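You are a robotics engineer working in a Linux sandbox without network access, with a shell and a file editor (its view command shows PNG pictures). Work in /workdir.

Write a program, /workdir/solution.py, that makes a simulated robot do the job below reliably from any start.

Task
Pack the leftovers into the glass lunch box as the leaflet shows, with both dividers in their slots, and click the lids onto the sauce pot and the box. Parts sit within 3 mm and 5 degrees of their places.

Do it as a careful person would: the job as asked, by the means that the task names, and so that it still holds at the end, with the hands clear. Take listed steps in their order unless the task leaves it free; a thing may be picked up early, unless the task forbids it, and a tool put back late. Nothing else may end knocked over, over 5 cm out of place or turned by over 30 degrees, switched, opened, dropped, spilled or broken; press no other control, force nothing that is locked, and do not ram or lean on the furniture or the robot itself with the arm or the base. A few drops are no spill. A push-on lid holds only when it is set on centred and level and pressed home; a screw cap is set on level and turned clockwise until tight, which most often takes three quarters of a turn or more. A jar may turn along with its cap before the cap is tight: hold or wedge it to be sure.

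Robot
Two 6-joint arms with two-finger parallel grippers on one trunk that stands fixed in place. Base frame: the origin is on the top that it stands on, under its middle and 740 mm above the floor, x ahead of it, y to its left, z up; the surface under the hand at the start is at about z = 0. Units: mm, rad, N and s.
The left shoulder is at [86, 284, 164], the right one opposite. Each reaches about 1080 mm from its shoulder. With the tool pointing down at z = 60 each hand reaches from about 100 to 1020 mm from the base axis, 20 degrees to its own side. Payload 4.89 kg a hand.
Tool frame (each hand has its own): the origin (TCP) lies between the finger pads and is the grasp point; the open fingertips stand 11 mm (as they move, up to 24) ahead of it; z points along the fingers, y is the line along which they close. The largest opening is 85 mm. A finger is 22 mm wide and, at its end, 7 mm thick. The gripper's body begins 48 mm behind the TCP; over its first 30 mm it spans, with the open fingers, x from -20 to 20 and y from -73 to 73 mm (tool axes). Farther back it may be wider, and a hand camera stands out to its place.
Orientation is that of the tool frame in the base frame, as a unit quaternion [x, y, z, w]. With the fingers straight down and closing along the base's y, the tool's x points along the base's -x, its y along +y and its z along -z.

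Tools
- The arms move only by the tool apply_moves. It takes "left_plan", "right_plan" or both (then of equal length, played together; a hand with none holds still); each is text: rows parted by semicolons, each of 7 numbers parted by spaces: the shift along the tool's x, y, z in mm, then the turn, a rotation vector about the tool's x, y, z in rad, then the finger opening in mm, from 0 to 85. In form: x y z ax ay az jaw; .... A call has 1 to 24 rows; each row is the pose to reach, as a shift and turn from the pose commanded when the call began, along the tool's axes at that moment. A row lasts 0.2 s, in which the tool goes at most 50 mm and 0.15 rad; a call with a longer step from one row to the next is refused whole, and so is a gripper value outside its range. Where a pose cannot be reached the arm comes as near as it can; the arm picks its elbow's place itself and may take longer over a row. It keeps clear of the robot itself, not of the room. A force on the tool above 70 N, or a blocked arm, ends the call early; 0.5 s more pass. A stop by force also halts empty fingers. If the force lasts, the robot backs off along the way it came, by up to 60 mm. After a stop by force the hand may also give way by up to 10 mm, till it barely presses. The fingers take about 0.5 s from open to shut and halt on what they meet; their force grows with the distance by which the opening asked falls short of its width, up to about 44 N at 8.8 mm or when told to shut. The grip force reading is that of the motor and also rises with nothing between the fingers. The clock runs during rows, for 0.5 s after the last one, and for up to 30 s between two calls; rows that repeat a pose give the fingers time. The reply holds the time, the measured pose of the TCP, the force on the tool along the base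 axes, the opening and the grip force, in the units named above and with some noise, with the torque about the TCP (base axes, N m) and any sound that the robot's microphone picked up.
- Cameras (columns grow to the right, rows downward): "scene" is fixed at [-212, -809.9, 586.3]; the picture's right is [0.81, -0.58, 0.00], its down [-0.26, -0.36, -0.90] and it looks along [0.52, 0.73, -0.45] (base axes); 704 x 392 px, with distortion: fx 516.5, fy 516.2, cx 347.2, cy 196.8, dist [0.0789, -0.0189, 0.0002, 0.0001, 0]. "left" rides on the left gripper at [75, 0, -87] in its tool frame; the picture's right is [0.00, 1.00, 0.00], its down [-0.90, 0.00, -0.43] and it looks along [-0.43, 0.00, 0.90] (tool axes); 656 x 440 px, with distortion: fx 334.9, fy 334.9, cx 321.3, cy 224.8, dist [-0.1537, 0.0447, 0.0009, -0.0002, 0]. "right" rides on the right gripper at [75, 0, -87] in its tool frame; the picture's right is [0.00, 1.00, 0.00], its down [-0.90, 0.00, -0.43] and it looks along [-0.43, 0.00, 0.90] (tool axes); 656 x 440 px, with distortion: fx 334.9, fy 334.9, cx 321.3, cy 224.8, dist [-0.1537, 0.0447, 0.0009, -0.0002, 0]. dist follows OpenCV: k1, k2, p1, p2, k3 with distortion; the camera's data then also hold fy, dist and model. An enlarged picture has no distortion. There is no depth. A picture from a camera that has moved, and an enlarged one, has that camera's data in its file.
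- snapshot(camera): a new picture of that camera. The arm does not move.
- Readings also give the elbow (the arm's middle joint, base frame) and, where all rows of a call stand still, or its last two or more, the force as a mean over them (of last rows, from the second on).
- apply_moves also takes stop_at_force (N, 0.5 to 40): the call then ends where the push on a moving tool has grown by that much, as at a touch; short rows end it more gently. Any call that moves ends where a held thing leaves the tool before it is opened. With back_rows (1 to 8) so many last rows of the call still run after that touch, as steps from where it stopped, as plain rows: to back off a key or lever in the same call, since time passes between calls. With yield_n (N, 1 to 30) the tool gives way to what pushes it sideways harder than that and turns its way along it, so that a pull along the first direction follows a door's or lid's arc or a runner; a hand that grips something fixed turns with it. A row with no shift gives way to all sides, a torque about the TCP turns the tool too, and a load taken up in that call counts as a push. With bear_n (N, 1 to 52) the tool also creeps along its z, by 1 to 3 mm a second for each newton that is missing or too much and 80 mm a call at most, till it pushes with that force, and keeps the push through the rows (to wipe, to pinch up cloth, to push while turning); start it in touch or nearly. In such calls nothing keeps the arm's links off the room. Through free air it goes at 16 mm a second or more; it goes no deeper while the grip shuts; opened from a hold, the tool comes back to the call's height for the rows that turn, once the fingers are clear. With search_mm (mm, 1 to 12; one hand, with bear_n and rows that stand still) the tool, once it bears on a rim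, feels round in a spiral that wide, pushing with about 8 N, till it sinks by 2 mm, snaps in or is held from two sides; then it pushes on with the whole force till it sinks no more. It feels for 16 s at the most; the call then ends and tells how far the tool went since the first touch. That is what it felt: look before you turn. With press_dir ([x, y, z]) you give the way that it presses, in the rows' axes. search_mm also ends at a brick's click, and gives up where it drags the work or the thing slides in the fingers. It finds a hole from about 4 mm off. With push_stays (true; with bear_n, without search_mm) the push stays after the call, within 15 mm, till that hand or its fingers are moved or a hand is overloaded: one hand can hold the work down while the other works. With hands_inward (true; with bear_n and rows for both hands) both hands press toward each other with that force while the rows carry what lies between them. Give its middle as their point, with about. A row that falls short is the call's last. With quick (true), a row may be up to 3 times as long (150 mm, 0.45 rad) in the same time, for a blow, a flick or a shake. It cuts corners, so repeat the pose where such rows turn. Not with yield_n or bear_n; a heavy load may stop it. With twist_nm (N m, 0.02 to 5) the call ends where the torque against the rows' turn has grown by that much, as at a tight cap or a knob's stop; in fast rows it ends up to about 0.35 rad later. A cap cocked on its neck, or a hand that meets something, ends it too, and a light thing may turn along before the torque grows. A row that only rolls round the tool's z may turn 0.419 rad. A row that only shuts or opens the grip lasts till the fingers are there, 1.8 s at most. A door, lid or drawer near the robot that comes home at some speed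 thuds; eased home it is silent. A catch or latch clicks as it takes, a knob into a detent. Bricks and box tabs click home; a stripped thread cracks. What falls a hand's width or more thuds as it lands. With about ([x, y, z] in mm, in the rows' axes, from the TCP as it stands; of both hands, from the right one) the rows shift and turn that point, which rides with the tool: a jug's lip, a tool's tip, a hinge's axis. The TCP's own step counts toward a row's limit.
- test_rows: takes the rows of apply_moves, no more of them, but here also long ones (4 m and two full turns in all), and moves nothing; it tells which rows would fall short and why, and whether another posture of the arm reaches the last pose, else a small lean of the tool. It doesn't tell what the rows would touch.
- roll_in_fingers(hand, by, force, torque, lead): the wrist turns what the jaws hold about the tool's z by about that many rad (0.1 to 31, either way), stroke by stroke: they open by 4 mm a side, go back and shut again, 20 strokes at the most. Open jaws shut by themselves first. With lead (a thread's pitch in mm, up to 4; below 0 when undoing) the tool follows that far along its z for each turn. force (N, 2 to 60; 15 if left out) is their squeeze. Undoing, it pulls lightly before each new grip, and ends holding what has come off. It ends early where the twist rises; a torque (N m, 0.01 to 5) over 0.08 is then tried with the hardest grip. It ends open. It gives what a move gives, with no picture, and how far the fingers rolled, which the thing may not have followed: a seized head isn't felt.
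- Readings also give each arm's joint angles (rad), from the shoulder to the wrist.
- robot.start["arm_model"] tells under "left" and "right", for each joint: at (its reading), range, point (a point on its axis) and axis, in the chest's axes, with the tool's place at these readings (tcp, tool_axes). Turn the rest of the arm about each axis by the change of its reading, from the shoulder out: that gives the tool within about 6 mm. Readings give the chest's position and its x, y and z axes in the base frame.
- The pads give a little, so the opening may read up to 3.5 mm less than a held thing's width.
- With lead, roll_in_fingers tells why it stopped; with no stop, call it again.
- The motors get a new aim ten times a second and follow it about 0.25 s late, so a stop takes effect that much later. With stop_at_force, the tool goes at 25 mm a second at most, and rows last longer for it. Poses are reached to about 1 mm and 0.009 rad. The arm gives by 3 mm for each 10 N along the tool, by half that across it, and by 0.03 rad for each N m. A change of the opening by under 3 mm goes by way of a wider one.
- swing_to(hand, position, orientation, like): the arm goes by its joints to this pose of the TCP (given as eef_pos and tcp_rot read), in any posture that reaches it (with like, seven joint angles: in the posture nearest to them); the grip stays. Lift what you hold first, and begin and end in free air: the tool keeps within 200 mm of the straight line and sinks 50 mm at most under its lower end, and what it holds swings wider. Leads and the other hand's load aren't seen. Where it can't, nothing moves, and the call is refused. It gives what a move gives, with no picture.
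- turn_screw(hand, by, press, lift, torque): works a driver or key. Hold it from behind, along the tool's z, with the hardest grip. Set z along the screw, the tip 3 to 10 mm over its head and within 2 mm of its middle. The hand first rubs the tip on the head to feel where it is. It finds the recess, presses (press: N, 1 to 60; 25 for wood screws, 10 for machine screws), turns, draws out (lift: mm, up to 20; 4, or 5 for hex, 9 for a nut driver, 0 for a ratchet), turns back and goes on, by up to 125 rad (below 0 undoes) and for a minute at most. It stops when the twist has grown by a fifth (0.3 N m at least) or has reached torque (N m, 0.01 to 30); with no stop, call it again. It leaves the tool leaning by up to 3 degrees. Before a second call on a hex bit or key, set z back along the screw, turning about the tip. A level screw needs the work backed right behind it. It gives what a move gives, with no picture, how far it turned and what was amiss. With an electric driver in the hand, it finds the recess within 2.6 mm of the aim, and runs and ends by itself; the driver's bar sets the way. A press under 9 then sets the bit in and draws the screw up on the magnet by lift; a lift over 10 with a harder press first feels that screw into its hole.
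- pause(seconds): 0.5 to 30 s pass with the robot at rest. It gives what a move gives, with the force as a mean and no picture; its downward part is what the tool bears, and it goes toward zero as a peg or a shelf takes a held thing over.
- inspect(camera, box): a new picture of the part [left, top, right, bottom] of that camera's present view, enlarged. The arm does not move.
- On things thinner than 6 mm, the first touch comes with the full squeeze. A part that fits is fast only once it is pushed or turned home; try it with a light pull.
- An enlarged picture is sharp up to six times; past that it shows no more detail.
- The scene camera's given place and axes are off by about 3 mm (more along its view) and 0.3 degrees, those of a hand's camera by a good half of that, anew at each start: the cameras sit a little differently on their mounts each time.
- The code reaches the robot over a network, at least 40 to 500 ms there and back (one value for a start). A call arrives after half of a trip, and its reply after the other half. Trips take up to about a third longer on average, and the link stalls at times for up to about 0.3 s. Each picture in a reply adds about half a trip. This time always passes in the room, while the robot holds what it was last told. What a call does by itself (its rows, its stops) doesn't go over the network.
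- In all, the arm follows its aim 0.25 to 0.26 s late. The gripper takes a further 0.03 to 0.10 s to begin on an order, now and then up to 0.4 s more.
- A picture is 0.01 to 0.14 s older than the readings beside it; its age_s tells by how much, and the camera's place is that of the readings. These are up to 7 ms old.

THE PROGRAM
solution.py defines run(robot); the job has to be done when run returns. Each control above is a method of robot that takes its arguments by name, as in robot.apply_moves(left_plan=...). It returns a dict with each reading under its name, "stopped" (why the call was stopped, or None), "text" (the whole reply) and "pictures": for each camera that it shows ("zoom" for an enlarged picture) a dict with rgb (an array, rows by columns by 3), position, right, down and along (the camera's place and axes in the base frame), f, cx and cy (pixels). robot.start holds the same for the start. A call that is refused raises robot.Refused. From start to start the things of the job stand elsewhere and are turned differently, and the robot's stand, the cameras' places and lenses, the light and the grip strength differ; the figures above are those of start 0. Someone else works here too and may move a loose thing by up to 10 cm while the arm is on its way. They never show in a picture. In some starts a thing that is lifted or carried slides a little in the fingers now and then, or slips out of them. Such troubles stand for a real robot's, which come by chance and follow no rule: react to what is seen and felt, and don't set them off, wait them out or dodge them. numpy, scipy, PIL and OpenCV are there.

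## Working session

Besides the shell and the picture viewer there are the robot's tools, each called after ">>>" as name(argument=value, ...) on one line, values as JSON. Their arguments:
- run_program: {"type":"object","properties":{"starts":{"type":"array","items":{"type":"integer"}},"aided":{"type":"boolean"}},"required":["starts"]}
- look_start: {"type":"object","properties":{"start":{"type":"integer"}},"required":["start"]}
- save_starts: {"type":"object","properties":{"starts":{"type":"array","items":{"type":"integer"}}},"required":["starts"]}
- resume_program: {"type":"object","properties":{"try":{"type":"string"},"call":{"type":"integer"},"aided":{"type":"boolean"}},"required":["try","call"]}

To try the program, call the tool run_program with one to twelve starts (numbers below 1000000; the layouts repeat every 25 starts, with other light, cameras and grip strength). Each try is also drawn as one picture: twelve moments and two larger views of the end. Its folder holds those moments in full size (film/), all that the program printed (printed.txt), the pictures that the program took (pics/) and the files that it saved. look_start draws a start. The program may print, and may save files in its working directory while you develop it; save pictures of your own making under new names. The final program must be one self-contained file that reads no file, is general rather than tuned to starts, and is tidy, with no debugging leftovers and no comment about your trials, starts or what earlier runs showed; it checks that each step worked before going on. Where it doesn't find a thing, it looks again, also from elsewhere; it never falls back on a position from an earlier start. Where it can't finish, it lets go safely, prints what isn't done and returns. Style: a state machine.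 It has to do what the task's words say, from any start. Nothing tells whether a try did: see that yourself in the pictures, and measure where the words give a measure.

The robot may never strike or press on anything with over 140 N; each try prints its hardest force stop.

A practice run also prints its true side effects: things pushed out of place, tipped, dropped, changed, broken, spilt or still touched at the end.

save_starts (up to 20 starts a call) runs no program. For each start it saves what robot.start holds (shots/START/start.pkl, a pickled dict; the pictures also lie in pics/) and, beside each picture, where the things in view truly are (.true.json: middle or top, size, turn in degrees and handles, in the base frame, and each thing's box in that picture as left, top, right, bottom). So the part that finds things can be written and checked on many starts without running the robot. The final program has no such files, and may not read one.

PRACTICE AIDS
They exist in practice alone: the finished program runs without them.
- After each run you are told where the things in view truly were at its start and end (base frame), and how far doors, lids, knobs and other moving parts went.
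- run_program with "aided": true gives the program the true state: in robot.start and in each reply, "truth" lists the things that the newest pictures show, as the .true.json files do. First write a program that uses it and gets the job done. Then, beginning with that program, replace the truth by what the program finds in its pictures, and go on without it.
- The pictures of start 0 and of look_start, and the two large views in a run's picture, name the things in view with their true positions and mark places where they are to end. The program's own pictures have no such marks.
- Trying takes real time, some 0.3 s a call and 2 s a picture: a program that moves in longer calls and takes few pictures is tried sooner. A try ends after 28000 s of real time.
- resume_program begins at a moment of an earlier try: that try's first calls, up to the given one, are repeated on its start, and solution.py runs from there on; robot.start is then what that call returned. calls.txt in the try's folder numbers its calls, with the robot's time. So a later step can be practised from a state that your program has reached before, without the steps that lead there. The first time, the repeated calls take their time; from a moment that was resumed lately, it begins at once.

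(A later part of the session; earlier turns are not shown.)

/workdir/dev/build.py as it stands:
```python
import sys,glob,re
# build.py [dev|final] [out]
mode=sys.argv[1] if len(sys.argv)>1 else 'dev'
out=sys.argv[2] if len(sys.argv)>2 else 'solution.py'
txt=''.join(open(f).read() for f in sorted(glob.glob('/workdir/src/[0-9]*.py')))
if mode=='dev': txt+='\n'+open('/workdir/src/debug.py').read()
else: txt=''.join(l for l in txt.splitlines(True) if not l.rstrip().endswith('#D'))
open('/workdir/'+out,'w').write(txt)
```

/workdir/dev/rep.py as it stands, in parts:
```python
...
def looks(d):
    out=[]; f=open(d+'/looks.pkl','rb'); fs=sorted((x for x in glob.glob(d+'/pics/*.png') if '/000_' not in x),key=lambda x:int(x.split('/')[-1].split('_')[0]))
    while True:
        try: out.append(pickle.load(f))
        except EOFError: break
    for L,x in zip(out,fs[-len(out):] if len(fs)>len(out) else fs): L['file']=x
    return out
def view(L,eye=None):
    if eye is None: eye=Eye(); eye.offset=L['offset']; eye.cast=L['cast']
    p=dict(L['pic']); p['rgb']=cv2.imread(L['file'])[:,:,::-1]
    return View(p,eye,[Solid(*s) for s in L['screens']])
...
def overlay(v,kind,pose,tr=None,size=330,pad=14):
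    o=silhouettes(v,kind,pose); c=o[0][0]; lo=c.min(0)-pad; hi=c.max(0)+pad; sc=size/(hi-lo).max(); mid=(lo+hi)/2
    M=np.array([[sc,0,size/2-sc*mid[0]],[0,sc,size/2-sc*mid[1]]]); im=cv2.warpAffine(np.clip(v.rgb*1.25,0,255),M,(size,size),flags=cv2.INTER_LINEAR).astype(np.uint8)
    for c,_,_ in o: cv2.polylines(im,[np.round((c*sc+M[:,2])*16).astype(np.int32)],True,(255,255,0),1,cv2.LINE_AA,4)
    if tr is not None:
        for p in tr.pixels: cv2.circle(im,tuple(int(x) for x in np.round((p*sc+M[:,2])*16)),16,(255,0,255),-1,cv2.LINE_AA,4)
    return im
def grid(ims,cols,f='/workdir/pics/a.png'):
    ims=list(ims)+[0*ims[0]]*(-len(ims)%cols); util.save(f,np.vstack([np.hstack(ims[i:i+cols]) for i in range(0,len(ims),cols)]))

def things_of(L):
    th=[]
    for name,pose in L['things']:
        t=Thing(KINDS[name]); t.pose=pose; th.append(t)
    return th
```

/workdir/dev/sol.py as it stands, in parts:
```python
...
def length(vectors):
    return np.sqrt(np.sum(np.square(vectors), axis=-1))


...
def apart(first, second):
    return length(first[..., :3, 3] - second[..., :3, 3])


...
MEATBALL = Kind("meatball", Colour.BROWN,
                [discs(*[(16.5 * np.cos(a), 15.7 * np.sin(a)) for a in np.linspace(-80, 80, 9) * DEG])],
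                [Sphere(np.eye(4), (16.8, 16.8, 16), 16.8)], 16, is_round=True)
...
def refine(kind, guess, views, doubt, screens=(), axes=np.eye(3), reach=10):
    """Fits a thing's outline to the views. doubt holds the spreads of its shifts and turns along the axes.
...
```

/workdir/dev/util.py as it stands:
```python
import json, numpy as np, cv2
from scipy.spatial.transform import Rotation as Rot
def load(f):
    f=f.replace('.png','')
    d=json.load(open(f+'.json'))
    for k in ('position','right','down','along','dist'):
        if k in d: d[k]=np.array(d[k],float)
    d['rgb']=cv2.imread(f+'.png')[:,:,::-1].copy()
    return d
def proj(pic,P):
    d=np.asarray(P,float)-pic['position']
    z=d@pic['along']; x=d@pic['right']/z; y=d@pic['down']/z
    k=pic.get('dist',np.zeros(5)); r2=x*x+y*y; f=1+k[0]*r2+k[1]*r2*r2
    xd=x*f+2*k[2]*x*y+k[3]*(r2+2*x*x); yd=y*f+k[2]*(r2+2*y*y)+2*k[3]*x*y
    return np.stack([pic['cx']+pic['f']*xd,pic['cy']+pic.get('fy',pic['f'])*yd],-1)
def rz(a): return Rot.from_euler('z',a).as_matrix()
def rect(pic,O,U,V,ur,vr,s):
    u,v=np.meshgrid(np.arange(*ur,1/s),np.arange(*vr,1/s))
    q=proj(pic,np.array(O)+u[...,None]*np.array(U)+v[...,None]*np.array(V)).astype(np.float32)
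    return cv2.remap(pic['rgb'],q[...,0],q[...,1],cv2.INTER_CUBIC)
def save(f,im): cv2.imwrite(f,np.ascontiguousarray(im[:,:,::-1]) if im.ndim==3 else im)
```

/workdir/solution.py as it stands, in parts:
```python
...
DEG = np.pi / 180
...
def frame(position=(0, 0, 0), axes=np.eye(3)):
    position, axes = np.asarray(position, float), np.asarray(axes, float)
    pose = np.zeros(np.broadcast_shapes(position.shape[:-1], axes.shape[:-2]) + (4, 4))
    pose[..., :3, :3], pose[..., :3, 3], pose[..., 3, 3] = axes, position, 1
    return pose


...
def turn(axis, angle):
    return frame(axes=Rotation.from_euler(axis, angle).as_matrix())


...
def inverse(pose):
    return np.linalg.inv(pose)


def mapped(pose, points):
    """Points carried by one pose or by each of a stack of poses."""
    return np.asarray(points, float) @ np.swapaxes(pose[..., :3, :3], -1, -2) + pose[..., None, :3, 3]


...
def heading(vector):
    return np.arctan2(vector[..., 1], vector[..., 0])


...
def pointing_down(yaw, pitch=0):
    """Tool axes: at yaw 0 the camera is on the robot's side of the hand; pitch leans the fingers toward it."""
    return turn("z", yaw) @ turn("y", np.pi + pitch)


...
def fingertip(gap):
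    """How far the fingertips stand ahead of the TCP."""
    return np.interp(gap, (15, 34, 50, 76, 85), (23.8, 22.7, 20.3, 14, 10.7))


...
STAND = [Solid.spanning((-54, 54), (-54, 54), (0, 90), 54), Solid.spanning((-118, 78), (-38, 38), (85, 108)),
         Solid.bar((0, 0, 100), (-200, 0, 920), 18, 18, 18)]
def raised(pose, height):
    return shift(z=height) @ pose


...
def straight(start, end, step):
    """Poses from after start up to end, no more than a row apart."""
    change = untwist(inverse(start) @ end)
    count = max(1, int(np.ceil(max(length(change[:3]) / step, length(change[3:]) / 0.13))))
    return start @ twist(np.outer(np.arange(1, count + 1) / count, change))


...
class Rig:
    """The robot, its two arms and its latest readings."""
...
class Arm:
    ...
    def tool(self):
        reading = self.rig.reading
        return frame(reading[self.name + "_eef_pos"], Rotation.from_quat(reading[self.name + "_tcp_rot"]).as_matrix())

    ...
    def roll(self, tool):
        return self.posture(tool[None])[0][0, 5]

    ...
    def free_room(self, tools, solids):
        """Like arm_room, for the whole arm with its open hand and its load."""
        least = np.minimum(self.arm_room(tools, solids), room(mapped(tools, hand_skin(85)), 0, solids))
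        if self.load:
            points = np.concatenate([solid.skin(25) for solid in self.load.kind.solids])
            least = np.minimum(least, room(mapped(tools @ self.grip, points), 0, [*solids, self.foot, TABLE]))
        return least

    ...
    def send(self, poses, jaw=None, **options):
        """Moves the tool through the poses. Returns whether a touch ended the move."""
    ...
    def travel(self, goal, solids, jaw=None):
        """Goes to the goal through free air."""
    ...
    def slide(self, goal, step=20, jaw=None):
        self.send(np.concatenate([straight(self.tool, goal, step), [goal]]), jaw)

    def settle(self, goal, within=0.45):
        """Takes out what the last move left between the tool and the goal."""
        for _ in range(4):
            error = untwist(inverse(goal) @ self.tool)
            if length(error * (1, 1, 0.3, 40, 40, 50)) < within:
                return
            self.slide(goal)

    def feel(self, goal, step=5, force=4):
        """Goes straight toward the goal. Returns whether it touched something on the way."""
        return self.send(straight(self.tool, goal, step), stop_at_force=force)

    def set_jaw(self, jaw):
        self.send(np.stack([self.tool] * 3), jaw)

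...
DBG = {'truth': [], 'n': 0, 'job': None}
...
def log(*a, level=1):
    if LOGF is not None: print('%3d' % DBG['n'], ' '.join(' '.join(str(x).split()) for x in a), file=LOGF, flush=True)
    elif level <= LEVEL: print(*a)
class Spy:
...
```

View /workdir/runs/023_start56/film.png

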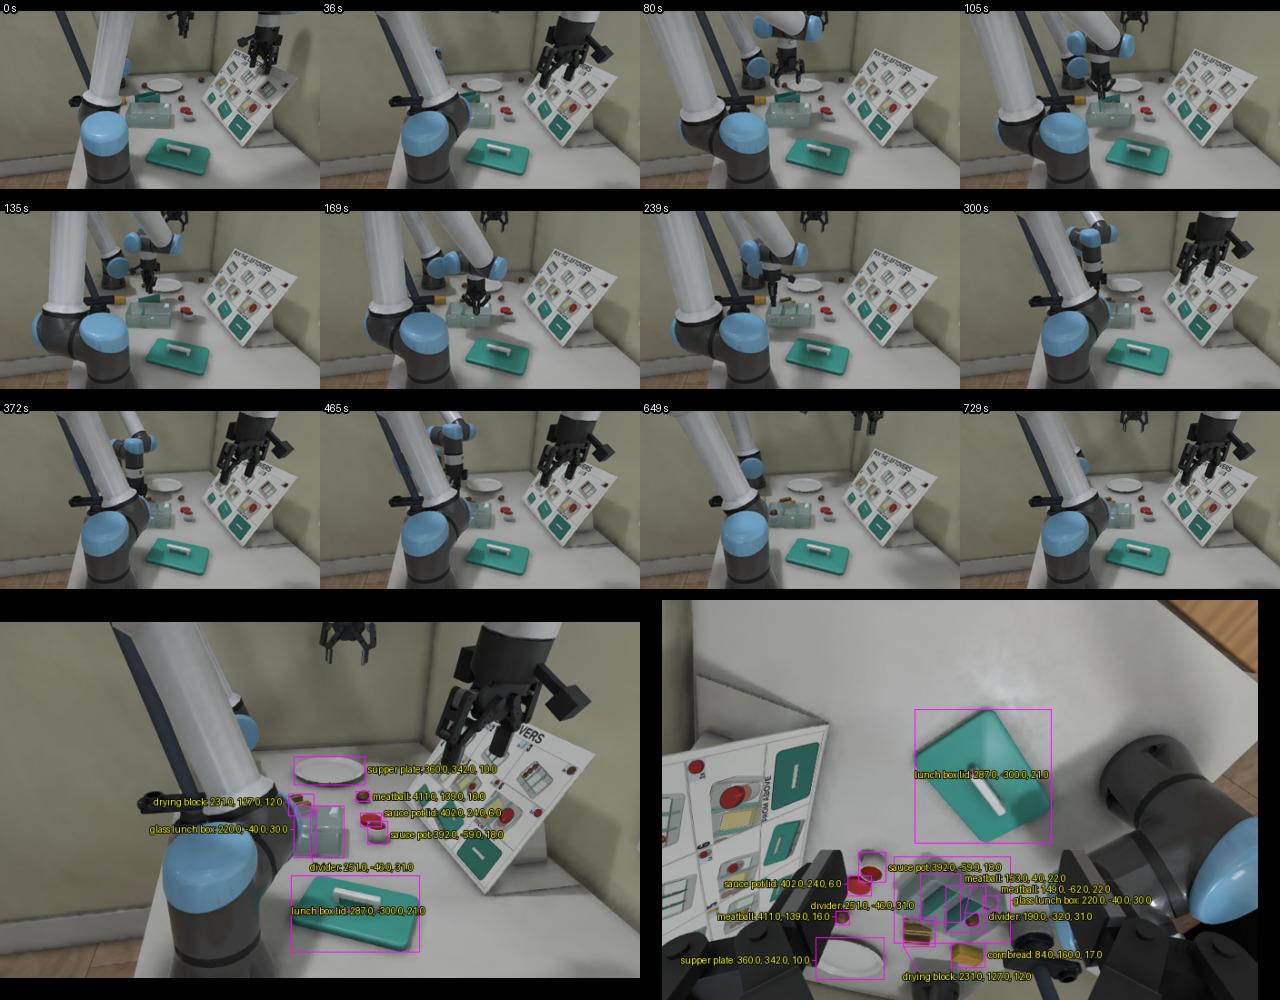

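```bash
cd /workdir; awk '$1>=179 && $1<=316' runs/023_start56/log.txt | grep -v "fit survey\| test \|lunch box" | awk '!($2=="mv" && ($5==2 || $0 ~ / g 8[45]/))' | cut -c1-170
```

```text
179 STATE SET_IN meatball 300.9
180 mv l 303.8 11 [166.1, -5.1, 41.9] F [-0.6, 0.4, -0.8] g 32.5 25.1 stop_at_force=4
185 mv l 310.7 11 [165.4, -4.4, 38.1] F [-0.2, -0.4, 0.6] g 32.5 25.7 stop_at_force=2 stopped in row 9 (left hand): the force on the tool changed by as much as was asked;
185 touch at [-0.3 -0.3 -1.8]
186 mv l 312.4 3 [166.6, -4.7, 38.1] F [0.4, -0.9, -0.3] g 37.4 0.0
187 mv l 314.3 6 [164.8, -4.6, 87.3] F [0.2, -0.6, 0.1] g 37.4 0.0
187 STATE CHECK meatball 314.3
189 fit track meatball [156.7 -0.7 22. ] tilt 0.0 q 1.0 ERR [-0.3 0.3 0. ] truetilt 39
189 SEAT meatball seen [ -8.6 -14.7 0. ] TRUE [ -7.7 -14.7 0. ] yaw -13.0 tilt 39
189 STATE NUDGE meatball 316.2
190 mv l 318.2 3 [151.9, -29.6, 96.8] F [-0.6, 0.0, 0.0] g 0.0 23.0
191 mv l 319.6 3 [152.1, -29.5, 96.8] F [0.0, 0.2, 0.4] g 0.0 23.9
196 mv l 327.0 11 [151.2, -31.5, 41.8] F [0.5, -0.6, -0.3] g 0.0 23.1 stop_at_force=4
201 mv l 334.0 9 [152.2, -16.6, 40.3] F [-0.4, 0.1, 0.1] g 0.0 24.0 stop_at_force=8
201 pushed to [0.8 1.2 0. ]
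202 mv l 336.4 8 [151.2, -25.3, 96.5] F [-0.8, 0.1, 0.3] g 0.0 23.1
202 STATE CHECK meatball 336.4
204 fit track meatball [158.7 10.8 22. ] tilt 0.0 q 1.0 ERR [-0.3 -0.2 0. ] truetilt 39
204 SEAT meatball seen [-9.5 -3.1 0. ] TRUE [-8.4 -2.5 0. ] yaw -11.0 tilt 39
204 STATE NUDGE meatball 337.7
205 mv l 339.8 3 [149.2, -19.6, 91.9] F [0.1, -0.2, -0.8] g 0.0 21.6
206 mv l 341.1 3 [149.3, -19.5, 91.9] F [0.6, -0.2, 0.0] g 0.0 21.8
211 mv l 348.5 11 [151.7, -18.0, 41.4] F [0.1, 0.3, -1.2] g 0.0 21.6 stop_at_force=4
213 mv l 351.3 5 [152.8, -13.1, 40.0] F [-0.2, -0.5, -0.3] g 0.0 21.9 stop_at_force=8
213 pushed to [ 0.2 -0.4 0.3]
214 mv l 353.6 8 [151.4, -17.0, 94.9] F [0.0, 0.2, 0.1] g 0.0 21.1
214 STATE CHECK meatball 353.6
216 fit track meatball [159. 14.6 22. ] tilt 0.0 q 1.0 ERR [ 0. -0.4 0. ] truetilt 39
216 SEAT meatball seen [-9.9 0.8 0. ] TRUE [-9.3 1.4 0. ] yaw -11.0 tilt 39
216 STATE ADJUST meatball 354.9
216 NOTE adjust 44 8 [-62.5 25. 22.8] 144
217 mv l 359.2 6 [164.2, 0.4, 106.9] F [-0.3, 0.4, -0.2] g 44.0 0.0
218 mv l 360.6 3 [164.3, 0.4, 107.0] F [-0.2, -0.6, 0.0] g 44.0 0.1
223 mv l 368.1 11 [165.9, -1.5, 54.3] F [0.5, -0.1, -0.5] g 44.0 0.1 stop_at_force=4
226 mv l 372.3 3 [165.6, -1.6, 53.0] F [0.7, -0.8, 1.3] g 24.6 2.5
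227 mv l 373.6 1 [165.1, -1.7, 54.2] F [1.2, -0.3, 0.8] g 23.5 0.7 stop_at_force=8 stopped in row 1 (left hand): the held thing left the tool; the commanded pose is now t
227 TROUBLE stopped in row 1 (left hand): the held thing left the tool; the commanded pose is now the measured one
227 STATE RECOVER meatball 373.6
228 mv l 375.9 8 [165.1, -0.7, 130.0] F [-0.5, -0.4, 0.1] g 23.3 0.1
228 STATE SURVEY meatball 375.9
244 cand leaflet [620. -78. 0.] 8.26 0.75
244 cand leaflet [620. -77. 0.] 8.26 0.73
244 cand leaflet [620. -77. 0.] 8.21 0.71
244 cand box lid [ 290. -299. 20.] 10.29 0.61
244 cand box lid [184. -66. 20.] 1.51 6.29
244 cand cornbread [ 83. 160. 16.] 4.64 0.07
244 cand cornbread [232. 126. 10.] 0.52 0.77
244 cand cornbread [233. 128. 10.] 0.54 0.78
244 cand drying block [232. 126. 12.] 8.6 0.32
244 cand pot lid [403. 23. 6.] 11.9 0.0
244 cand pot lid [396. -64. 6.] 6.75 3.46
244 cand sauce pot [393. -60. 18.] 13.51 0.0
244 cand meatball [412. 138. 14.] 6.98 0.22
244 cand meatball [412. 138. 14.] 7.07 0.17
244 cand meatball [413. 138. 15.] 7.1 0.13
244 cand meatball [155. 11. 22.] 2.77 0.97
244 cand meatball [154. 11. 21.] 2.83 0.93
244 cand meatball [155. 10. 21.] 2.85 0.87
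244 cand meatball [155. 10. 21.] 2.77 0.99
244 cand meatball [154. 10. 22.] 2.76 0.87
244 cand meatball [155. 11. 21.] 2.85 0.85
244 plate 0.83
244 wall 0.04 (np.float64(582.0), np.float64(89.99999999999999))
244 wall 0.04 (np.float64(732.0), np.float64(0.0))
244 fit track cornbread [ 84.4 159.6 17. ] tilt 0.0 q 0.98 ERR [ 0.4 -0.4 0. ] y-0.1 truetilt 0
244 fit track sauce pot [393.1 -60.3 18. ] tilt 0.0 q 0.77 ERR [ 1.1 -1.3 0. ] truetilt 0
244 fit track pot lid [403.2 23.6 5.5] tilt 0.0 q 0.97 ERR [ 1.2 -0.4 -0.5] truetilt 0
244 fit track box lid [ 287.4 -300. 20.5] tilt 0.0 q 0.98 ERR [ 0.4 0. -0.5] y0.6 truetilt 0
244 STATE CHOOSE meatball 397.7
244 STATE STUDY meatball 397.7
257 cand meatball [155. 10. 22.] 3.53 1.14
257 cand meatball [155. 10. 22.] 3.52 1.07
257 cand meatball [155. 10. 22.] 3.56 0.95
257 fit study meatball [155.4 11. 20.6] tilt 0.0 q 0.97 ERR [ 0.4 0. -1.4] truetilt 39
257 fit study meatball [155.4 11. 20.6] tilt 0.0 q 0.97 ERR [ 0.4 0. -1.4] truetilt 39
257 fit study meatball [155.4 11. 20.6] tilt 0.0 q 0.97 ERR [ 0.4 0. -1.4] truetilt 39
257 STATE CHECK meatball 431.3
259 fit track meatball [155.2 11. 22. ] tilt 0.0 q 1.0 ERR [ 0.2 -0. 0. ] truetilt 39
259 SEAT meatball seen [-12.9 -3.8 0. ] TRUE [-12.3 -3.4 0. ] yaw -21.0 tilt 39
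259 STATE ADJUST meatball 436.2
259 NOTE adjust 37 8 [-62.5 25. 22.8] 155
260 mv l 440.5 7 [164.1, -0.4, 107.9] F [0.0, 0.2, -0.5] g 37.3 0.1
261 mv l 441.8 3 [164.2, -0.4, 108.0] F [0.2, 0.2, 0.0] g 37.3 0.0
265 mv l 448.1 11 [166.0, -1.8, 53.2] F [-0.5, -0.1, 0.8] g 37.3 0.0 stop_at_force=4
268 mv l 451.9 3 [166.0, -1.4, 52.7] F [2.3, -0.5, 0.9] g 24.9 3.3
269 mv l 452.8 1 [165.9, -1.4, 52.7] F [1.9, -0.5, 0.7] g 24.9 3.9 stop_at_force=8
270 mv l 454.3 3 [165.0, -1.4, 52.5] F [0.8, -0.5, 1.0] g 36.5 0.0
271 mv l 456.2 6 [165.0, -1.3, 102.3] F [-1.2, -0.1, -0.8] g 36.5 0.1
271 STATE CHECK meatball 456.2
273 fit track meatball [154.2 8.5 22. ] tilt 0.0 q 1.0 ERR [0.2 0.5 0. ] truetilt 39
273 SEAT meatball seen [-13.4 -6.3 0. ] TRUE [-12.6 -6.6 0. ] yaw -18.0 tilt 39
273 STATE ADJUST meatball 457.3
273 NOTE adjust 40 8 [-62.5 25. 22.8] 175
274 mv l 461.2 5 [166.9, -0.7, 107.7] F [0.2, 0.3, -0.9] g 40.5 0.1
275 mv l 462.5 3 [167.0, -0.7, 107.8] F [-0.5, 0.3, -0.5] g 40.5 0.1
280 mv l 470.1 12 [165.0, -1.2, 54.0] F [0.0, -0.2, -0.7] g 40.5 0.0 stop_at_force=4
285 mv l 476.0 3 [165.8, -2.2, 53.1] F [-0.1, 0.8, 1.7] g 26.3 8.0
286 mv l 477.0 1 [165.3, -2.2, 53.4] F [3.0, -1.3, 0.4] g 26.1 7.8 stop_at_force=8
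288 mv l 479.6 3 [165.5, -1.2, 53.7] F [0.3, 0.1, 0.2] g 37.1 0.1
289 mv l 481.6 6 [165.4, -0.0, 103.9] F [0.3, 0.6, 0.8] g 37.1 0.1
289 STATE CHECK meatball 481.6
291 fit track meatball [153.1 3.9 22. ] tilt 0.0 q 1.0 ERR [ 0.1 -0.1 0. ] truetilt 39
291 SEAT meatball seen [-13. -11.1 -0. ] TRUE [-12.7 -10.7 0. ] yaw -21.0 tilt 39
291 STATE ADJUST meatball 482.7
291 NOTE adjust 37 8 [-75.5 27.4 22.8] 175
292 mv l 486.1 3 [151.7, 2.2, 106.5] F [-0.7, -0.5, 0.4] g 36.7 0.1
293 mv l 487.4 3 [151.8, 2.2, 106.5] F [-1.0, -0.2, 0.2] g 36.7 0.0
298 mv l 495.2 12 [153.1, 4.5, 56.8] F [0.4, 0.5, -0.1] g 36.7 0.0 stop_at_force=4 stopped in row 12 (left hand): the force on the tool changed by as much as was asked; t
298 TROUBLE the fingers met something beside the meatball
298 STATE RECOVER meatball 495.2
299 mv l 497.5 8 [153.8, 4.4, 129.2] F [-0.2, 0.4, 0.2] g 36.7 0.1
299 STATE SURVEY meatball 497.5
315 cand leaflet [620. -77. 0.] 8.17 0.74
315 cand leaflet [619. -77. 0.] 8.09 0.71
315 cand leaflet [619. -76. 0.] 8.15 0.73
315 cand box lid [ 286. -298. 20.] 10.27 0.56
315 cand box lid [182. -70. 20.] 1.48 6.27
315 cand cornbread [ 84. 160. 18.] 4.59 0.06
315 cand cornbread [232. 128. 11.] 0.51 0.83
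315 cand cornbread [231. 125. 9.] 0.5 0.76
315 cand drying block [233. 127. 12.] 8.79 0.33
315 cand pot lid [403. 24. 6.] 11.59 0.0
315 cand pot lid [395. -65. 6.] 6.8 3.47
315 cand sauce pot [393. -60. 18.] 13.5 0.0
315 cand meatball [413. 138. 14.] 7.05 0.21
315 cand meatball [153. 4. 20.] 2.98 0.73
315 cand meatball [153. 4. 21.] 2.99 0.77
315 cand meatball [153. 4. 21.] 3.02 0.62
315 cand meatball [153. 4. 22.] 3.04 0.57
315 plate 0.82
315 wall 0.04 (np.float64(584.0), np.float64(89.99999999999999))
315 wall 0.04 (np.float64(730.0), np.float64(0.0))
315 fit track meatball [411.8 137.8 16. ] tilt 0.0 q 0.92 ERR [ 0.8 -1.2 0. ] truetilt 0
315 fit track cornbread [ 84.7 159.8 17. ] tilt 0.0 q 0.99 ERR [ 0.7 -0.2 0. ] y-0.2 truetilt 0
315 fit track sauce pot [393.1 -60.3 18. ] tilt 0.0 q 0.78 ERR [ 1.1 -1.3 0. ] truetilt 0
315 fit track pot lid [403.1 23.6 5.5] tilt 0.0 q 0.98 ERR [ 1.1 -0.4 -0.5] truetilt 0
315 fit track box lid [ 287.4 -300. 20.5] tilt 0.0 q 1.0 ERR [ 0.4 0. -0.5] y0.5 truetilt 0
315 STATE CHOOSE meatball 519.1
315 STATE PICK meatball 519.1
315 TROUBLE no hand can get at the meatball
315 STATE RECOVER meatball 519.1
315 STATE SURVEY meatball 519.1
```

```bash
cd /workdir; cp solution.py dev/sol_023.py; sed -n 210,222p runs/023_start56/calls.txt | cut -c1-120; cat dev/sol_023.py > solution.py; cat >> solution.py <<'E'

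def run(robot):
    robot = Spy(robot)
    rig = Rig(robot); arm = rig.arms[0]
    def state():
        robot.snapshot(camera='left')
        T = DBG['truth']
        b = [t for t in T if t['name'] == 'glass lunch box'][0]
        B = frame(b['centre']) @ turn('z', (b['yaw'] + 180) * DEG)
        balls = [(mapped(inverse(B), [t['centre']])[0], t['tilt'], t['yaw']) for t in T if t['name'] == 'meatball']
        balls = [x for x in balls if abs(x[0][0] + 62) < 30 and abs(x[0][1]) < 60]
        return B, max(balls, key=lambda x: x[0][1])
    home = arm.tool
    B, (p, tl, yw) = state()
    print('start', p.round(1), tl, yw)
    for d, force in [((6, 0), 2), ((6, 0), 2), ((0, -8), 2), ((-8, 0), 4), ((8, 0), 1), ((0, 8), 4), ((-3, 0), 2), ((0, -3), 2), ((5, -5), 2)]:
        opts = B @ frame((p[0], p[1], p[2] + 16 + fingertip(0))) @ pointing_down(np.array([0, 180]) * DEG)
        top = min(opts, key=lambda t: abs(arm.roll(t) - arm.roll(arm.tool)))
        arm.travel(raised(top, 35), [], 0); arm.set_jaw(0); arm.settle(raised(top, 35))
        arm.feel(raised(top, 4)); arm.settle(raised(top, 4))
        t = arm.feel(raised(top, -5), 0.7, force)
        z0, f0, s0 = arm.tool[2, 3] - top[2, 3], arm.force, arm.tool
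        end = frame(B[:3, :2] @ d) @ arm.tool
        rows = straight(arm.tool, end, 1.5)
        arm.send(np.concatenate([[arm.tool] * 2, rows, [end]]), bear_n=force + 1)
        f1, moved = arm.force, (arm.tool - s0)[:3, 3] @ B[:3, :3]
        arm.slide(raised(arm.tool, 40), 10)
        arm.travel(home, [], 85)
        B, (q, tl, yw) = state()
        print(d, force, 'touch', t, round(z0, 1), f0, f1, 'tool moved', moved.round(1), 'ball moved', (q - p).round(1), 'now', q.round(1), tl, yw, B[:2, 3])
        p = q
E
```

```text
210 345.6 s apply_moves
211 348.5 s apply_moves
212 349.6 s apply_moves
213 351.3 s apply_moves
214 353.6 s apply_moves
215 354.9 s apply_moves
216 355.2 s snapshot
217 359.2 s apply_moves
218 360.6 s apply_moves
219 361.7 s apply_moves
220 362.8 s apply_moves
221 363.9 s apply_moves
222 365.1 s apply_moves
```

>>> resume_program(try="023_start56", call=216, aided=true)

```text
start 56: the program ran to its end; ended at 535 s after 129 calls; force stops 0; side effects: none; picture: runs/024_start56/film.png
truly, at the start (base frame, mm): glass lunch box middle [220.0, -40.0, 30.0], turned 167.0 degrees; divider middle [224.0, 149.0, 31.0], turned -72.0 degrees; divider middle [239.0, 104.0, 31.0], turned -72.0 degrees; meatball middle [239.0, 349.0, 16.0], turned -171.0 degrees; meatball middle [411.0, 139.0, 16.0], turned 165.0 degrees; meatball middle [601.0, 382.0, 16.0], turned -75.0 degrees; cornbread middle [84.0, 160.0, 17.0], turned -95.0 degrees; sauce pot middle [392.0, -59.0, 18.0], turned 173.0 degrees; sauce pot lid middle [402.0, 24.0, 6.0], turned -3.0 degrees; lunch box lid middle [287.0, -300.0, 21.0], turned -30.0 degrees; leaflet middle [619.0, -78.0, 133.0], turned -88.0 degrees; supper plate middle [360.0, 342.0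, 10.0], turned -90.0 degrees
truly, at the end (base frame, mm): glass lunch box middle [220.0, -40.0, 30.0], turned 167.0 degrees; divider middle [190.0, -33.0, 31.0], turned -13.0 degrees; divider middle [251.0, -46.0, 31.0], turned -13.0 degrees; meatball middle [149.0, -62.0, 22.0], turned 176.0 degrees; meatball middle [411.0, 139.0, 16.0], turned 165.0 degrees; meatball middle [171.0, -9.0, 22.0], turned 17.0 degrees; cornbread middle [84.0, 160.0, 17.0], turned -95.0 degrees; sauce pot middle [392.0, -59.0, 18.0], turned 173.0 degrees; sauce pot lid middle [402.0, 24.0, 6.0], turned -3.0 degrees; lunch box lid middle [287.0, -300.0, 21.0], turned -30.0 degrees; drying block middle [231.0, 127.0, 12.0], turned -72.0 degrees; supper plate middle [360.0, 342.0, 10.0], turned -90.0 degrees; leaflet middle [619.0, -78.0, 133.0], turned -88.0 degrees
start [-71.8  39.9  -8. ] 39 -24.0
(6, 0) 2 touch True -0.2 [-0.1 -0.1  0.3] [-0.1 -0.1  3.9] tool moved [ 5.7 -1.   1.1] ball moved [0. 0. 0.] now [-71.8  39.9  -8. ] 39 -24.0 [220. -40.]
(6, 0) 2 touch True -0.1 [0.3 0.3 0.2] [-1.3 -0.8  3. ] tool moved [ 6.2 -0.6  1. ] ball moved [0. 0. 0.] now [-71.8  39.9  -8. ] 39 -23.0 [220. -40.]
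(0, -8) 2 touch True -0.1 [ 0.8 -0.8  0.9] [0.4 1.5 3.6] tool moved [-0.7 -7.7  1.6] ball moved [0. 0. 0.] now [-71.8  39.9  -8. ] 39 -23.0 [220. -40.]
(-8, 0) 4 touch True -0.3 [-0.2 -0.7  1.2] [ 1.6 -0.5  8.5] tool moved [-7.4 -0.9  1.2] ball moved [11.8 -2.4  0. ] now [-60.   37.5  -8. ] 39 -24.0 [220. -40.]
(8, 0) 1 touch True -0.4 [-0.3 -0.5 -0.2] [-0.3  0.  -0.7] tool moved [6.8 0.1 0.8] ball moved [0. 0. 0.] now [-60.   37.5  -8. ] 39 -25.0 [220. -40.]
(0, 8) 4 touch True -0.3 [-0.4 -0.2  0.4] [ 1.1 -0.5  6.5] tool moved [-0.2  7.2  1.3] ball moved [  6.2 -18.1   0. ] now [-53.7  19.4  -8. ] 107 16.0 [220. -40.]
(-3, 0) 2 touch True -1.0 [ 0.  -0.8  0.5] [-1.2  1.2  4. ] tool moved [-2.4  0.3  0. ] ball moved [-1.  -0.2  0. ] now [-54.7  19.2  -8. ] 107 16.0 [220. -40.]
(0, -3) 2 touch True -1.0 [ 1.6 -0.2  0.7] [0.1 1.1 4.4] tool moved [ 0.5 -3.3  0.7] ball moved [0. 0. 0.] now [-54.7  19.2  -8. ] 107 16.0 [220. -40.]
(5, -5) 2 touch True -1.1 [0.2 0.9 0.4] [-0.6  0.   3.6] tool moved [ 5.2 -5.6  2. ] ball moved [0. 0. 0.] now [-54.7  19.2  -8. ] 107 17.0 [220. -40.]
```

```bash
cd /workdir; cp dev/sol_023.py solution.py; cat > dev/nud.py <<'E'
import sys,glob,re,numpy as np
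np.set_printoptions(precision=1,suppress=True,linewidth=200)
R=[];F=[];G=[]
for run in sys.argv[1:]:
  for d in glob.glob(f'/workdir/runs/{run}_*'):
    try: L=open(d+'/log.txt').read().split('\n')
    except: continue
    last=None;act=None;gaps=[]
    for l in L:
        m=re.match(r'\s*(\d+) SEAT meatball seen \[(.*?)\] TRUE \[(.*?)\] yaw .* tilt (\d+)',l)
        s=re.match(r'\s*\d+ STATE (NUDGE|ADJUST|SET_IN|CARRY) meatball',l)
        g=re.search(r' mv .* g ([\d.]+) ([\d.]+)',l)
        if g: gaps.append(float(g.group(1)))
        if s:
            act=s.group(1)
            if act=='CARRY': g0=gaps[-3]
            if act=='SET_IN': g1=gaps[-1]
        if m:
            cur=np.array(m.group(2).split(),float)[:2]
            if act in('NUDGE','ADJUST'): R.append((act,d[-11:],m.group(1),last,cur))
            if act=='SET_IN': F.append((d[-11:],m.group(1),cur,g0,g1,m.group(4)))
            last,act=cur,None
print('landings',len(F))
for f in F:
    if abs(f[2][0])>2.5 or abs(f[3]-f[4])>.15 or f[5]!='0': print(f)
print('nudges',sum(r[0]=='NUDGE' for r in R))
for r in sorted(R,key=lambda r:(r[0],-abs(r[3][0]))):
    if abs(r[3][0])>1.9 or r[0]=='ADJUST': print(*r)
E
python3 dev/nud.py 015 016 017 018 019 020 021 022 023; sed -n 1,60p dev/rep.py
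```

```text
landings 177
('015_start11', '138', array([ 2.2, 26.7]), 33.7, 33.1, '0')
('/015_start6', '190', array([  2.8, -26.9]), 33.2, 33.2, '0')
('/015_start2', '110', array([-0.4, 21.6]), 32.3, 31.9, '0')
('015_start10', '176', array([-0.6, 21.1]), 33.5, 34.6, '0')
('/016_start2', '183', array([  0.7, -12.8]), 32.4, 31.6, '39')
('016_start10', '280', array([-0.9, -0.7]), 33.5, 33.5, '141')
('/016_start7', '114', array([ 2.6, 13.6]), 33.3, 33.3, '0')
('/016_start0', '120', array([-0.6, 11.2]), 33.9, 33.7, '0')
('/016_start0', '252', array([ -0.4, -13.1]), 32.2, 31.7, '73')
('/016_start9', '175', array([  0.5, -15.8]), 33.9, 33.9, '39')
('017_start25', '116', array([ 0.5, 10.2]), 33.6, 32.6, '0')
('017_start32', '116', array([ 0.8, 12.4]), 33.5, 32.7, '0')
('017_start32', '161', array([ -0.3, -11.9]), 33.1, 32.3, '0')
('017_start32', '241', array([-0.8, -0.5]), 32.4, 31.9, '0')
('017_start26', '175', array([ -0. , -15.5]), 32.0, 31.1, '0')
('017_start26', '228', array([2.6, 0.8]), 32.3, 31.2, '0')
('017_start37', '175', array([  0.7, -14.3]), 33.5, 32.3, '0')
('017_start37', '223', array([ 3. , -2.2]), 34.2, 34.2, '0')
('017_start31', '102', array([-1.3,  8.5]), 33.4, 32.1, '0')
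('017_start31', '223', array([0.1, 0.3]), 33.7, 33.1, '0')
('/018_start2', '241', array([2.2, 1.9]), 32.8, 32.8, '107')
('022_start36', '203', array([ -1.7, -18.4]), 33.1, 31.3, '39')
('022_start36', '270', array([ 1.4, -3.2]), 33.8, 31.6, '73')
('022_start38', '186', array([  0.1, -13.4]), 33.2, 33.2, '73')
('022_start37', '216', array([ 2.8, -0.7]), 33.6, 33.6, '0')
('022_start53', '107', array([ 2.7, 19.7]), 33.9, 32.9, '39')
('022_start53', '158', array([ -1. , -11.1]), 32.8, 32.6, '0')
('022_start53', '202', array([-0.2,  0.1]), 34.1, 33.6, '0')
('022_start14', '176', array([  1.7, -13.3]), 33.6, 33.3, '0')
('023_start75', '177', array([-0.1, -9.5]), 33.5, 32.4, '0')
('023_start75', '228', array([-0.5, -0.8]), 32.4, 32.1, '0')
('023_start56', '189', array([ -8.6, -14.7]), 33.4, 32.5, '39')
('023_start76', '136', array([-0.2, 13.8]), 33.8, 33.1, '0')
('023_start64', '200', array([ -1.2, -10.8]), 32.2, 32.2, '107')
('023_start63', '176', array([-1.7, -8.7]), 32.7, 32.2, '0')
nudges 181
ADJUST 023_start56 291 [-13.4  -6.3] [-13.  -11.1]
ADJUST 023_start56 273 [-12.9  -3.8] [-13.4  -6.3]
ADJUST 023_start56 259 [-9.9  0.8] [-12.9  -3.8]
ADJUST 022_start37 253 [3.2 1.4] [ 2.1 -0. ]
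ADJUST 017_start37 241 [ 3.  -2.2] [ 0.7 -0.1]
ADJUST 022_start37 231 [ 2.8 -0.7] [3.2 1.4]
ADJUST 017_start26 243 [2.6 0.8] [ 0.4 -2. ]
ADJUST /018_start2 256 [2.2 1.9] [0.8 1.3]
ADJUST 022_start37 271 [ 2.1 -0. ] [0.7 0.5]
ADJUST 022_start36 220 [ -1.7 -18.4] [ -1.3 -13.1]
ADJUST 022_start36 285 [ 1.4 -3.2] [-1.   0.3]
ADJUST 023_start64 276 [ 1. -2.] [-1.   0.4]
ADJUST /016_start1 212 [0.8 3.7] [0.8 3.8]
ADJUST /016_start2 249 [ 0.7 -3.3] [ 0.3 -1. ]
ADJUST 023_start76 276 [ 0.5 -1.9] [-0.6 -0.1]
NUDGE 023_start56 216 [-9.5 -3.1] [-9.9  0.8]
NUDGE 023_start56 204 [ -8.6 -14.7] [-9.5 -3.1]
NUDGE /016_start2 206 [ 3.4 -1.7] [2.1 1. ]
NUDGE 022_start53 121 [ 2.7 19.7] [-0.4  4.7]
NUDGE /016_start7 125 [ 2.6 13.6] [ 0.2 -2.1]
NUDGE /015_start5 142 [ 2.3 27.6] [-0.2 -1.1]
NUDGE 015_start11 145 [ 2.2 26.7] [-1.7 -0.1]
import sys,glob,json,time,pickle; sys.path.insert(0,'/workdir/dev')
import util, sol as S
from sol import *
KINDS={k.name:k for k in (BOX,BOX_LID,DIVIDER,CORNBREAD,MEATBALL,POT,POT_LID,BLOCK,PLATE,LEAFLET)}
def looks(d):
    out=[]; f=open(d+'/looks.pkl','rb'); fs=sorted((x for x in glob.glob(d+'/pics/*.png') if '/000_' not in x),key=lambda x:int(x.split('/')[-1].split('_')[0]))
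    while True:
        try: out.append(pickle.load(f))
        except EOFError: break
    for L,x in zip(out,fs[-len(out):] if len(fs)>len(out) else fs): L['file']=x
    return out
def view(L,eye=None):
    if eye is None: eye=Eye(); eye.offset=L['offset']; eye.cast=L['cast']
    p=dict(L['pic']); p['rgb']=cv2.imread(L['file'])[:,:,::-1]
    return View(p,eye,[Solid(*s) for s in L['screens']])
def truth_things(Ls):
    T={}
    for L in Ls:
        for t in L['truth']: T[t['name'],tuple(t['centre'])]=t
    inv={v:k for k,v in TRUE_NAMES.items()}; out=[]
    for t in T.values():
        k=KINDS.get(inv.get(t['name'],t['name']))
        if k is None: continue
        th=Thing(k); th.pose=frame(t['centre'])@turn('z',(t['yaw']+90*(k is LEAFLET))*DEG)
        if k is LEAFLET: th.pose[2,3]=0
        elif k.rest%1: th.pose[2,3]-=.5
        out.append(th)
    return out
def overlay(v,kind,pose,tr=None,size=330,pad=14):
    o=silhouettes(v,kind,pose); c=o[0][0]; lo=c.min(0)-pad; hi=c.max(0)+pad; sc=size/(hi-lo).max(); mid=(lo+hi)/2
    M=np.array([[sc,0,size/2-sc*mid[0]],[0,sc,size/2-sc*mid[1]]]); im=cv2.warpAffine(np.clip(v.rgb*1.25,0,255),M,(size,size),flags=cv2.INTER_LINEAR).astype(np.uint8)
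    for c,_,_ in o: cv2.polylines(im,[np.round((c*sc+M[:,2])*16).astype(np.int32)],True,(255,255,0),1,cv2.LINE_AA,4)
    if tr is not None:
        for p in tr.pixels: cv2.circle(im,tuple(int(x) for x in np.round((p*sc+M[:,2])*16)),16,(255,0,255),-1,cv2.LINE_AA,4)
    return im
def grid(ims,cols,f='/workdir/pics/a.png'):
    ims=list(ims)+[0*ims[0]]*(-len(ims)%cols); util.save(f,np.vstack([np.hstack(ims[i:i+cols]) for i in range(0,len(ims),cols)]))

def things_of(L):
    th=[]
    for name,pose in L['things']:
        t=Thing(KINDS[name]); t.pose=pose; th.append(t)
    return th
```

```bash
cd /workdir; python3 dev/build.py dev dev/sol.py; cat > dev/ballgrip.py <<'E'
from rep import *
import re
S.LEVEL=0
ims=[]
for run in sys.argv[1:]:
  for d in sorted(glob.glob(f'/workdir/runs/{run}_*')):
    Ls=looks(d); log_=open(d+'/log.txt').read().split('\n')
    ns=[];st=None
    for i,l in enumerate(log_):
        if 'STATE CARRY meatball' in l: st=1
        if st and 'fit track lunch box' in l:
            st=0; nxt=[x for x in log_[i:] if 'touch at' in x or 'SEAT' in x][:2]
            ns.append((int(l.split()[0]),nxt))
    for n,nxt in ns:
        L=[x for x in Ls if x['n']==n][0]; v=view(L); th=things_of(L)
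        ball=min((t for t in th if t.kind is MEATBALL and t.pose is not None),key=lambda t:apart(t.pose,L['tool']))
        pose,q=refine(MEATBALL,ball.pose,[v],(2,.5,3,0,0,0),[],L['tool'][:3,:3])
        tr=min((t for t in L['truth'] if t['name']=='meatball'),key=lambda t:length(t['centre']-ball.pose[:3,3]))
        A=L['tool'][:3,:3]; e=(pose-ball.pose)[:3,3]@A; te=(tr['centre']-ball.pose[:3,3])@A
        big=length(te)>2.8 or length(e)>2.8 or tr['tilt']>12 or 'tilt 0' not in nxt[1]
        if big:
            print(d[-11:],n,'seen',e.round(1),'true',te.round(1),'tilt',tr['tilt'],'q',q and round(q,2),'|',nxt[0].split()[-1],nxt[1].split('TRUE')[-1])
            ims.append(overlay(v,MEATBALL,pose,size=200,pad=30))
grid(ims,6)
E
python3 dev/ballgrip.py 022 023
```

```text
022_start14 165 seen [-2.  -0.2  2. ] true [-2.  -0.  -0.2] tilt 5 q 0.92 | -1.9]  [ 1.9 -13.4 0. ] yaw 62.0 tilt 0
022_start36 191 seen [-0.1  0.  -0.7] true [ 0.7  0.1 -1.3] tilt 24 q 0.96 | -3.1]  [ -2.2 -18.4 0. ] yaw -1.0 tilt 39
022_start36 259 seen [0.9 0.1 0.3] true [ 1.1 -0.3  0.3] tilt 59 q 0.97 | 1.3]  [ 0.4 -3.9 0. ] yaw 72.0 tilt 73
022_start38 172 seen [-0.5 -0.  -0.9] true [-2.  -0.1  0.8] tilt 67 q 0.98 | -2.3]  [ 1.6 -12.4 0. ] yaw 34.0 tilt 73
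022_start39 143 seen [-2.2 -0.1  2.1] true [-1.3  0.6 -0.2] tilt 7 q 1.0 | -1.8]  [ 1.4 -12.4 0. ] yaw 50.0 tilt 0
022_start50 244 seen [-1.4  0.1  2.7] true [-1.1  0.5 -0.3] tilt 1 q 0.96 | -0.3]  [1. 1. 0.] yaw -71.0 tilt 0
022_start51 105 seen [-0.   0.1  0.2] true [-0.7 -0.2  0.1] tilt 13 q 0.91 | 0.5]  [-0.3 10.9 0. ] yaw -75.0 tilt 0
022_start53 96 seen [-0.8 -0.2 -0.3] true [ 0.6  0.1 -1. ] tilt 22 q 0.73 | -1.6]  [ 1.7 18.8 0. ] yaw -7.0 tilt 39
022_start53 145 seen [0.3 0.2 0.1] true [ 0.2  0.  -1.6] tilt 14 q 0.95 | -3.1]  [ -1.2 -12.2 0. ] yaw 0.0 tilt 0
023_start55 106 seen [-2.1 -0.3  4. ] true [-0.8 -0.5  0.3] tilt 6 q 0.88 | -2.8]  [-0.3 13. 0. ] yaw 76.0 tilt 0
023_start56 175 seen [-0.4 -0.1 -1.3] true [-0.  -0.3 -0.9] tilt 24 q 1.0 | -1.8]  [ -7.7 -14.7 0. ] yaw -13.0 tilt 39
023_start61 165 seen [-0.3  0.2 -0.7] true [ 0.8  0.2 -1.8] tilt 13 q 0.99 | -2.2]  [ 0.9 -13.4 0. ] yaw -5.0 tilt 0
023_start62 151 seen [ 1.4  0.2 -0.2] true [ 0.7 -0.3 -0.7] tilt 14 q 1.0 | -2.4]  [ 0.1 -11.2 -0. ] yaw -3.0 tilt 0
023_start63 163 seen [-1.7  0.3  2.4] true [-0.3 -0.3 -1.2] tilt 19 q 0.71 | -1.9]  [-1.1 -8.1 0. ] yaw -36.0 tilt 0
023_start64 189 seen [1.1 0.2 0.2] true [2.  0.3 0.7] tilt 111 q 0.9 | -1.3]  [ -2. -11.4 0. ] yaw -84.0 tilt 107
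```

```bash
cd /workdir; cat dev/sol_023.py > solution.py; cat >> solution.py <<'E'

def run(robot):
    robot = Spy(robot)
    rig = Rig(robot); arm = rig.arms[0]
    def state():
        robot.snapshot(camera='left')
        T = DBG['truth']
        b = [t for t in T if t['name'] == 'glass lunch box'][0]
        B = frame(b['centre']) @ turn('z', (b['yaw'] + 180) * DEG)
        balls = [(mapped(inverse(B), [t['centre']])[0], t['tilt'], t['yaw']) for t in T if t['name'] == 'meatball']
        balls = [x for x in balls if abs(x[0][0] + 62) < 30 and abs(x[0][1]) < 60]
        return B, max(balls, key=lambda x: x[0][1])
    home = arm.tool
    B, (p, tl, yw) = state()
    print('start', p.round(1), tl, yw)
    for axis, target in [(0, -62.5), (1, 36), (0, -49.7), (0, -62.5), (0, -65.5), (0, -62.5), (0, -75.3), (0, -62.5), (0, -56), (0, -62.5), (0, -59), (0, -62.5)]:
        s = np.sign(target - p[axis]); d = np.eye(3)[axis] * s
        if not s: continue
        wall = (-92 if s > 0 else -33) if axis == 0 else 60
        g = abs(p[axis] - wall); h = 10.5; r = 12.5; op = 26
        at = lambda edge: B @ frame(np.array([p[0], p[1], -8 + h + fingertip(op)]) + d * (edge - 7 - op / 2))
        axes = min(pointing_down(heading(d) + np.array([90, -90]) * DEG), key=lambda t: abs(arm.roll(at(0) @ t) - arm.roll(arm.tool)) + 100 * (arm.free_room((at(-15) @ t)[None], STAND)[0] < 10))
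        start, end = at(-min(g - 8.5, r + 3)) @ axes, at(abs(target - p[axis]) - r) @ axes
        arm.travel(raised(start, 40), STAND, op); arm.set_jaw(op); arm.settle(raised(start, 40))
        t0 = arm.feel(raised(start, 8)); arm.settle(raised(start, 8))
        t = arm.feel(start, 1, 2)
        e0, f0 = (arm.tool - start)[:3, 3] @ B[:3, :3], arm.force
        t2 = arm.feel(end, 1.5, 8)
        e1, f1 = (arm.tool - end)[:3, 3] @ B[:3, :3], arm.force
        arm.slide(raised(end, 45), 10)
        arm.travel(home, STAND, 85)
        B, (q, tl, yw) = state()
        print(axis, target, 'g', round(g, 1), 'touch', t0, t, t2, e0.round(1), f0, e1.round(1), f1, 'now', q.round(1), 'over', round(s * (q[axis] - target), 1), tl, yw, B[:2, 3])
        p = q
E
```

```text
(no output)
```

>>> resume_program(try="023_start56", call=216, aided=true)

```text
start 56: the program ran to its end; ended at 643 s after 170 calls; force stops 0; side effects: none; picture: runs/025_start56/film.png
truly, at the start (base frame, mm): glass lunch box middle [220.0, -40.0, 30.0], turned 167.0 degrees; divider middle [224.0, 149.0, 31.0], turned -72.0 degrees; divider middle [239.0, 104.0, 31.0], turned -72.0 degrees; meatball middle [239.0, 349.0, 16.0], turned -171.0 degrees; meatball middle [411.0, 139.0, 16.0], turned 165.0 degrees; meatball middle [601.0, 382.0, 16.0], turned -75.0 degrees; cornbread middle [84.0, 160.0, 17.0], turned -95.0 degrees; sauce pot middle [392.0, -59.0, 18.0], turned 173.0 degrees; sauce pot lid middle [402.0, 24.0, 6.0], turned -3.0 degrees; lunch box lid middle [287.0, -300.0, 21.0], turned -30.0 degrees; leaflet middle [619.0, -78.0, 133.0], turned -88.0 degrees; supper plate middle [360.0, 342.0, 10.0], turned -90.0 degrees
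truly, at the end (base frame, mm): glass lunch box middle [220.0, -39.0, 30.0], turned 167.0 degrees; divider middle [191.0, -32.0, 31.0], turned -13.0 degrees; divider middle [251.0, -46.0, 31.0], turned -13.0 degrees; meatball middle [149.0, -62.0, 22.0], turned 176.0 degrees; meatball middle [411.0, 139.0, 16.0], turned 165.0 degrees; meatball middle [168.0, 10.0, 22.0], turned -19.0 degrees; cornbread middle [84.0, 160.0, 17.0], turned -95.0 degrees; sauce pot middle [392.0, -59.0, 18.0], turned 173.0 degrees; sauce pot lid middle [402.0, 24.0, 6.0], turned -3.0 degrees; lunch box lid middle [287.0, -300.0, 21.0], turned -30.0 degrees; drying block middle [231.0, 127.0, 12.0], turned -72.0 degrees; supper plate middle [360.0, 342.0, 10.0], turned -90.0 degrees; leaflet middle [619.0, -78.0, 133.0], turned -88.0 degrees
start [-71.8  39.9  -8. ] 39 -24.0
0 -62.5 g 20.2 touch False True False [-1.4  0.1  2. ] [ 1.1 -0.5  0.2] [-1.1 -0.9  1.7] [-1.5  1.1  4. ] now [-66.7  40.   -8. ] over -4.2 39 -23.0 [220. -40.]
1 36 g 20.0 touch False False False [ 0.9 -0.5  1.2] [-0.3 -1.   0.6] [-0.6  0.7 -0.1] [-0.3  1.1 -0.4] now [-67.2  37.8  -8. ] over -1.8 39 -22.0 [220. -40.]
0 -49.7 g 24.8 touch False False False [-1.  -0.9  0.1] [-0.9  0.8  0.1] [-0.1  1.3  0.2] [-2.6 -0.5  0.2] now [-51.   38.5  -8. ] over -1.3 39 -22.0 [221. -40.]
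0 -62.5 g 18.0 touch False False False [1.2 0.3 0.3] [0.3 0.4 0.4] [0.2 0.5 0.6] [0.2 0.8 3.3] now [-60.2  38.4  -8. ] over -2.3 39 -21.0 [221. -40.]
0 -65.5 g 27.2 touch False False False [-0.1  0.7 -0.2] [ 0.3 -0.1  1.2] [-0.6  0.4  0.1] [-0.5  0.1  0.2] now [-64.1  37.5  -8. ] over -1.4 39 -21.0 [221. -40.]
0 -62.5 g 27.9 touch False False False [-0.3 -0.7  0.8] [-0.5  0.4 -0.1] [-0.3 -0.2 -0.1] [ 0.3 -0.7  0. ] now [-64.1  37.5  -8. ] over -1.6 39 -21.0 [221. -40.]
0 -75.3 g 31.1 touch False False False [-0.5 -1.2  0.5] [ 0.9 -1.2 -0.3] [0.1 0.6 0.8] [ 2.2 -0.2  2.1] now [-71.4  37.9  -8. ] over -3.9 39 -20.0 [220. -39.]
0 -62.5 g 20.6 touch False False False [0.1 1.4 0.6] [ 0.7 -0.4 -0.4] [-1.1 -0.4  0.8] [-0.6 -0.6  0.8] now [-66.   37.1  -8. ] over -3.5 39 -19.0 [220. -39.]
0 -56 g 26.0 touch False False False [ 0.7 -0.4 -0.4] [-0.2 -0.9  0.1] [-0.5 -0.6  0.2] [0.5 0.2 1.2] now [-57.6  36.   -8. ] over -1.6 39 -19.0 [220. -39.]
0 -62.5 g 24.6 touch False False False [-0.9  0.6  1.2] [ 0.3 -0.3  1. ] [ 0.8 -0.   0.5] [0.2 0.  0.2] now [-58.8  36.7  -8. ] over -3.7 39 -19.0 [220. -39.]
0 -59 g 25.8 touch False False False [-1.  -1.1 -0.4] [-0.1  0.2  0.2] [ 0.4  0.8 -0.4] [0.7 1.3 0. ] now [-58.8  36.7  -8. ] over -0.2 39 -19.0 [220. -39.]
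0 -62.5 g 25.8 touch False False False [ 0.1 -0.5 -0.2] [-0.8 -0.1 -0.2] [-0.6  0.8  0.2] [ 0.3 -0.4 -0.1] now [-61.7  36.   -8. ] over -0.8 39 -19.0 [220. -39.]
```

```bash
cd /workdir; python3 - <<'E'
s=open('solution.py').read()
s=s.replace("g = abs(p[axis] - wall); h = 10.5; r = 12.5; op = 26","g = abs(p[axis] - wall); h = np.clip(np.sqrt(16.5**2 - min(g - 10, 16)**2) - 2, 4, 11); r = np.sqrt(16.5**2 - (h + 2)**2); op = 26")
s=s.replace("'g', round(g, 1),","'g', round(g, 1), 'h', round(h, 1),")
s=s.replace("(1, 36), (0, -49.7), (0, -62.5), (0, -65.5), (0, -62.5), (0, -75.3), (0, -62.5), (0, -56), (0, -62.5), (0, -59), (0, -62.5)]","(0, -66), (0, -49.7), (0, -62.5), (0, -65.5), (0, -62.5), (0, -75.5), (0, -62.5), (0, -56), (0, -62.5), (0, -59), (0, -62.5), (1, 33), (0, -59.5), (0, -62.5)]")
open('solution.py','w').write(s)
E
```

```text
(no output)
```

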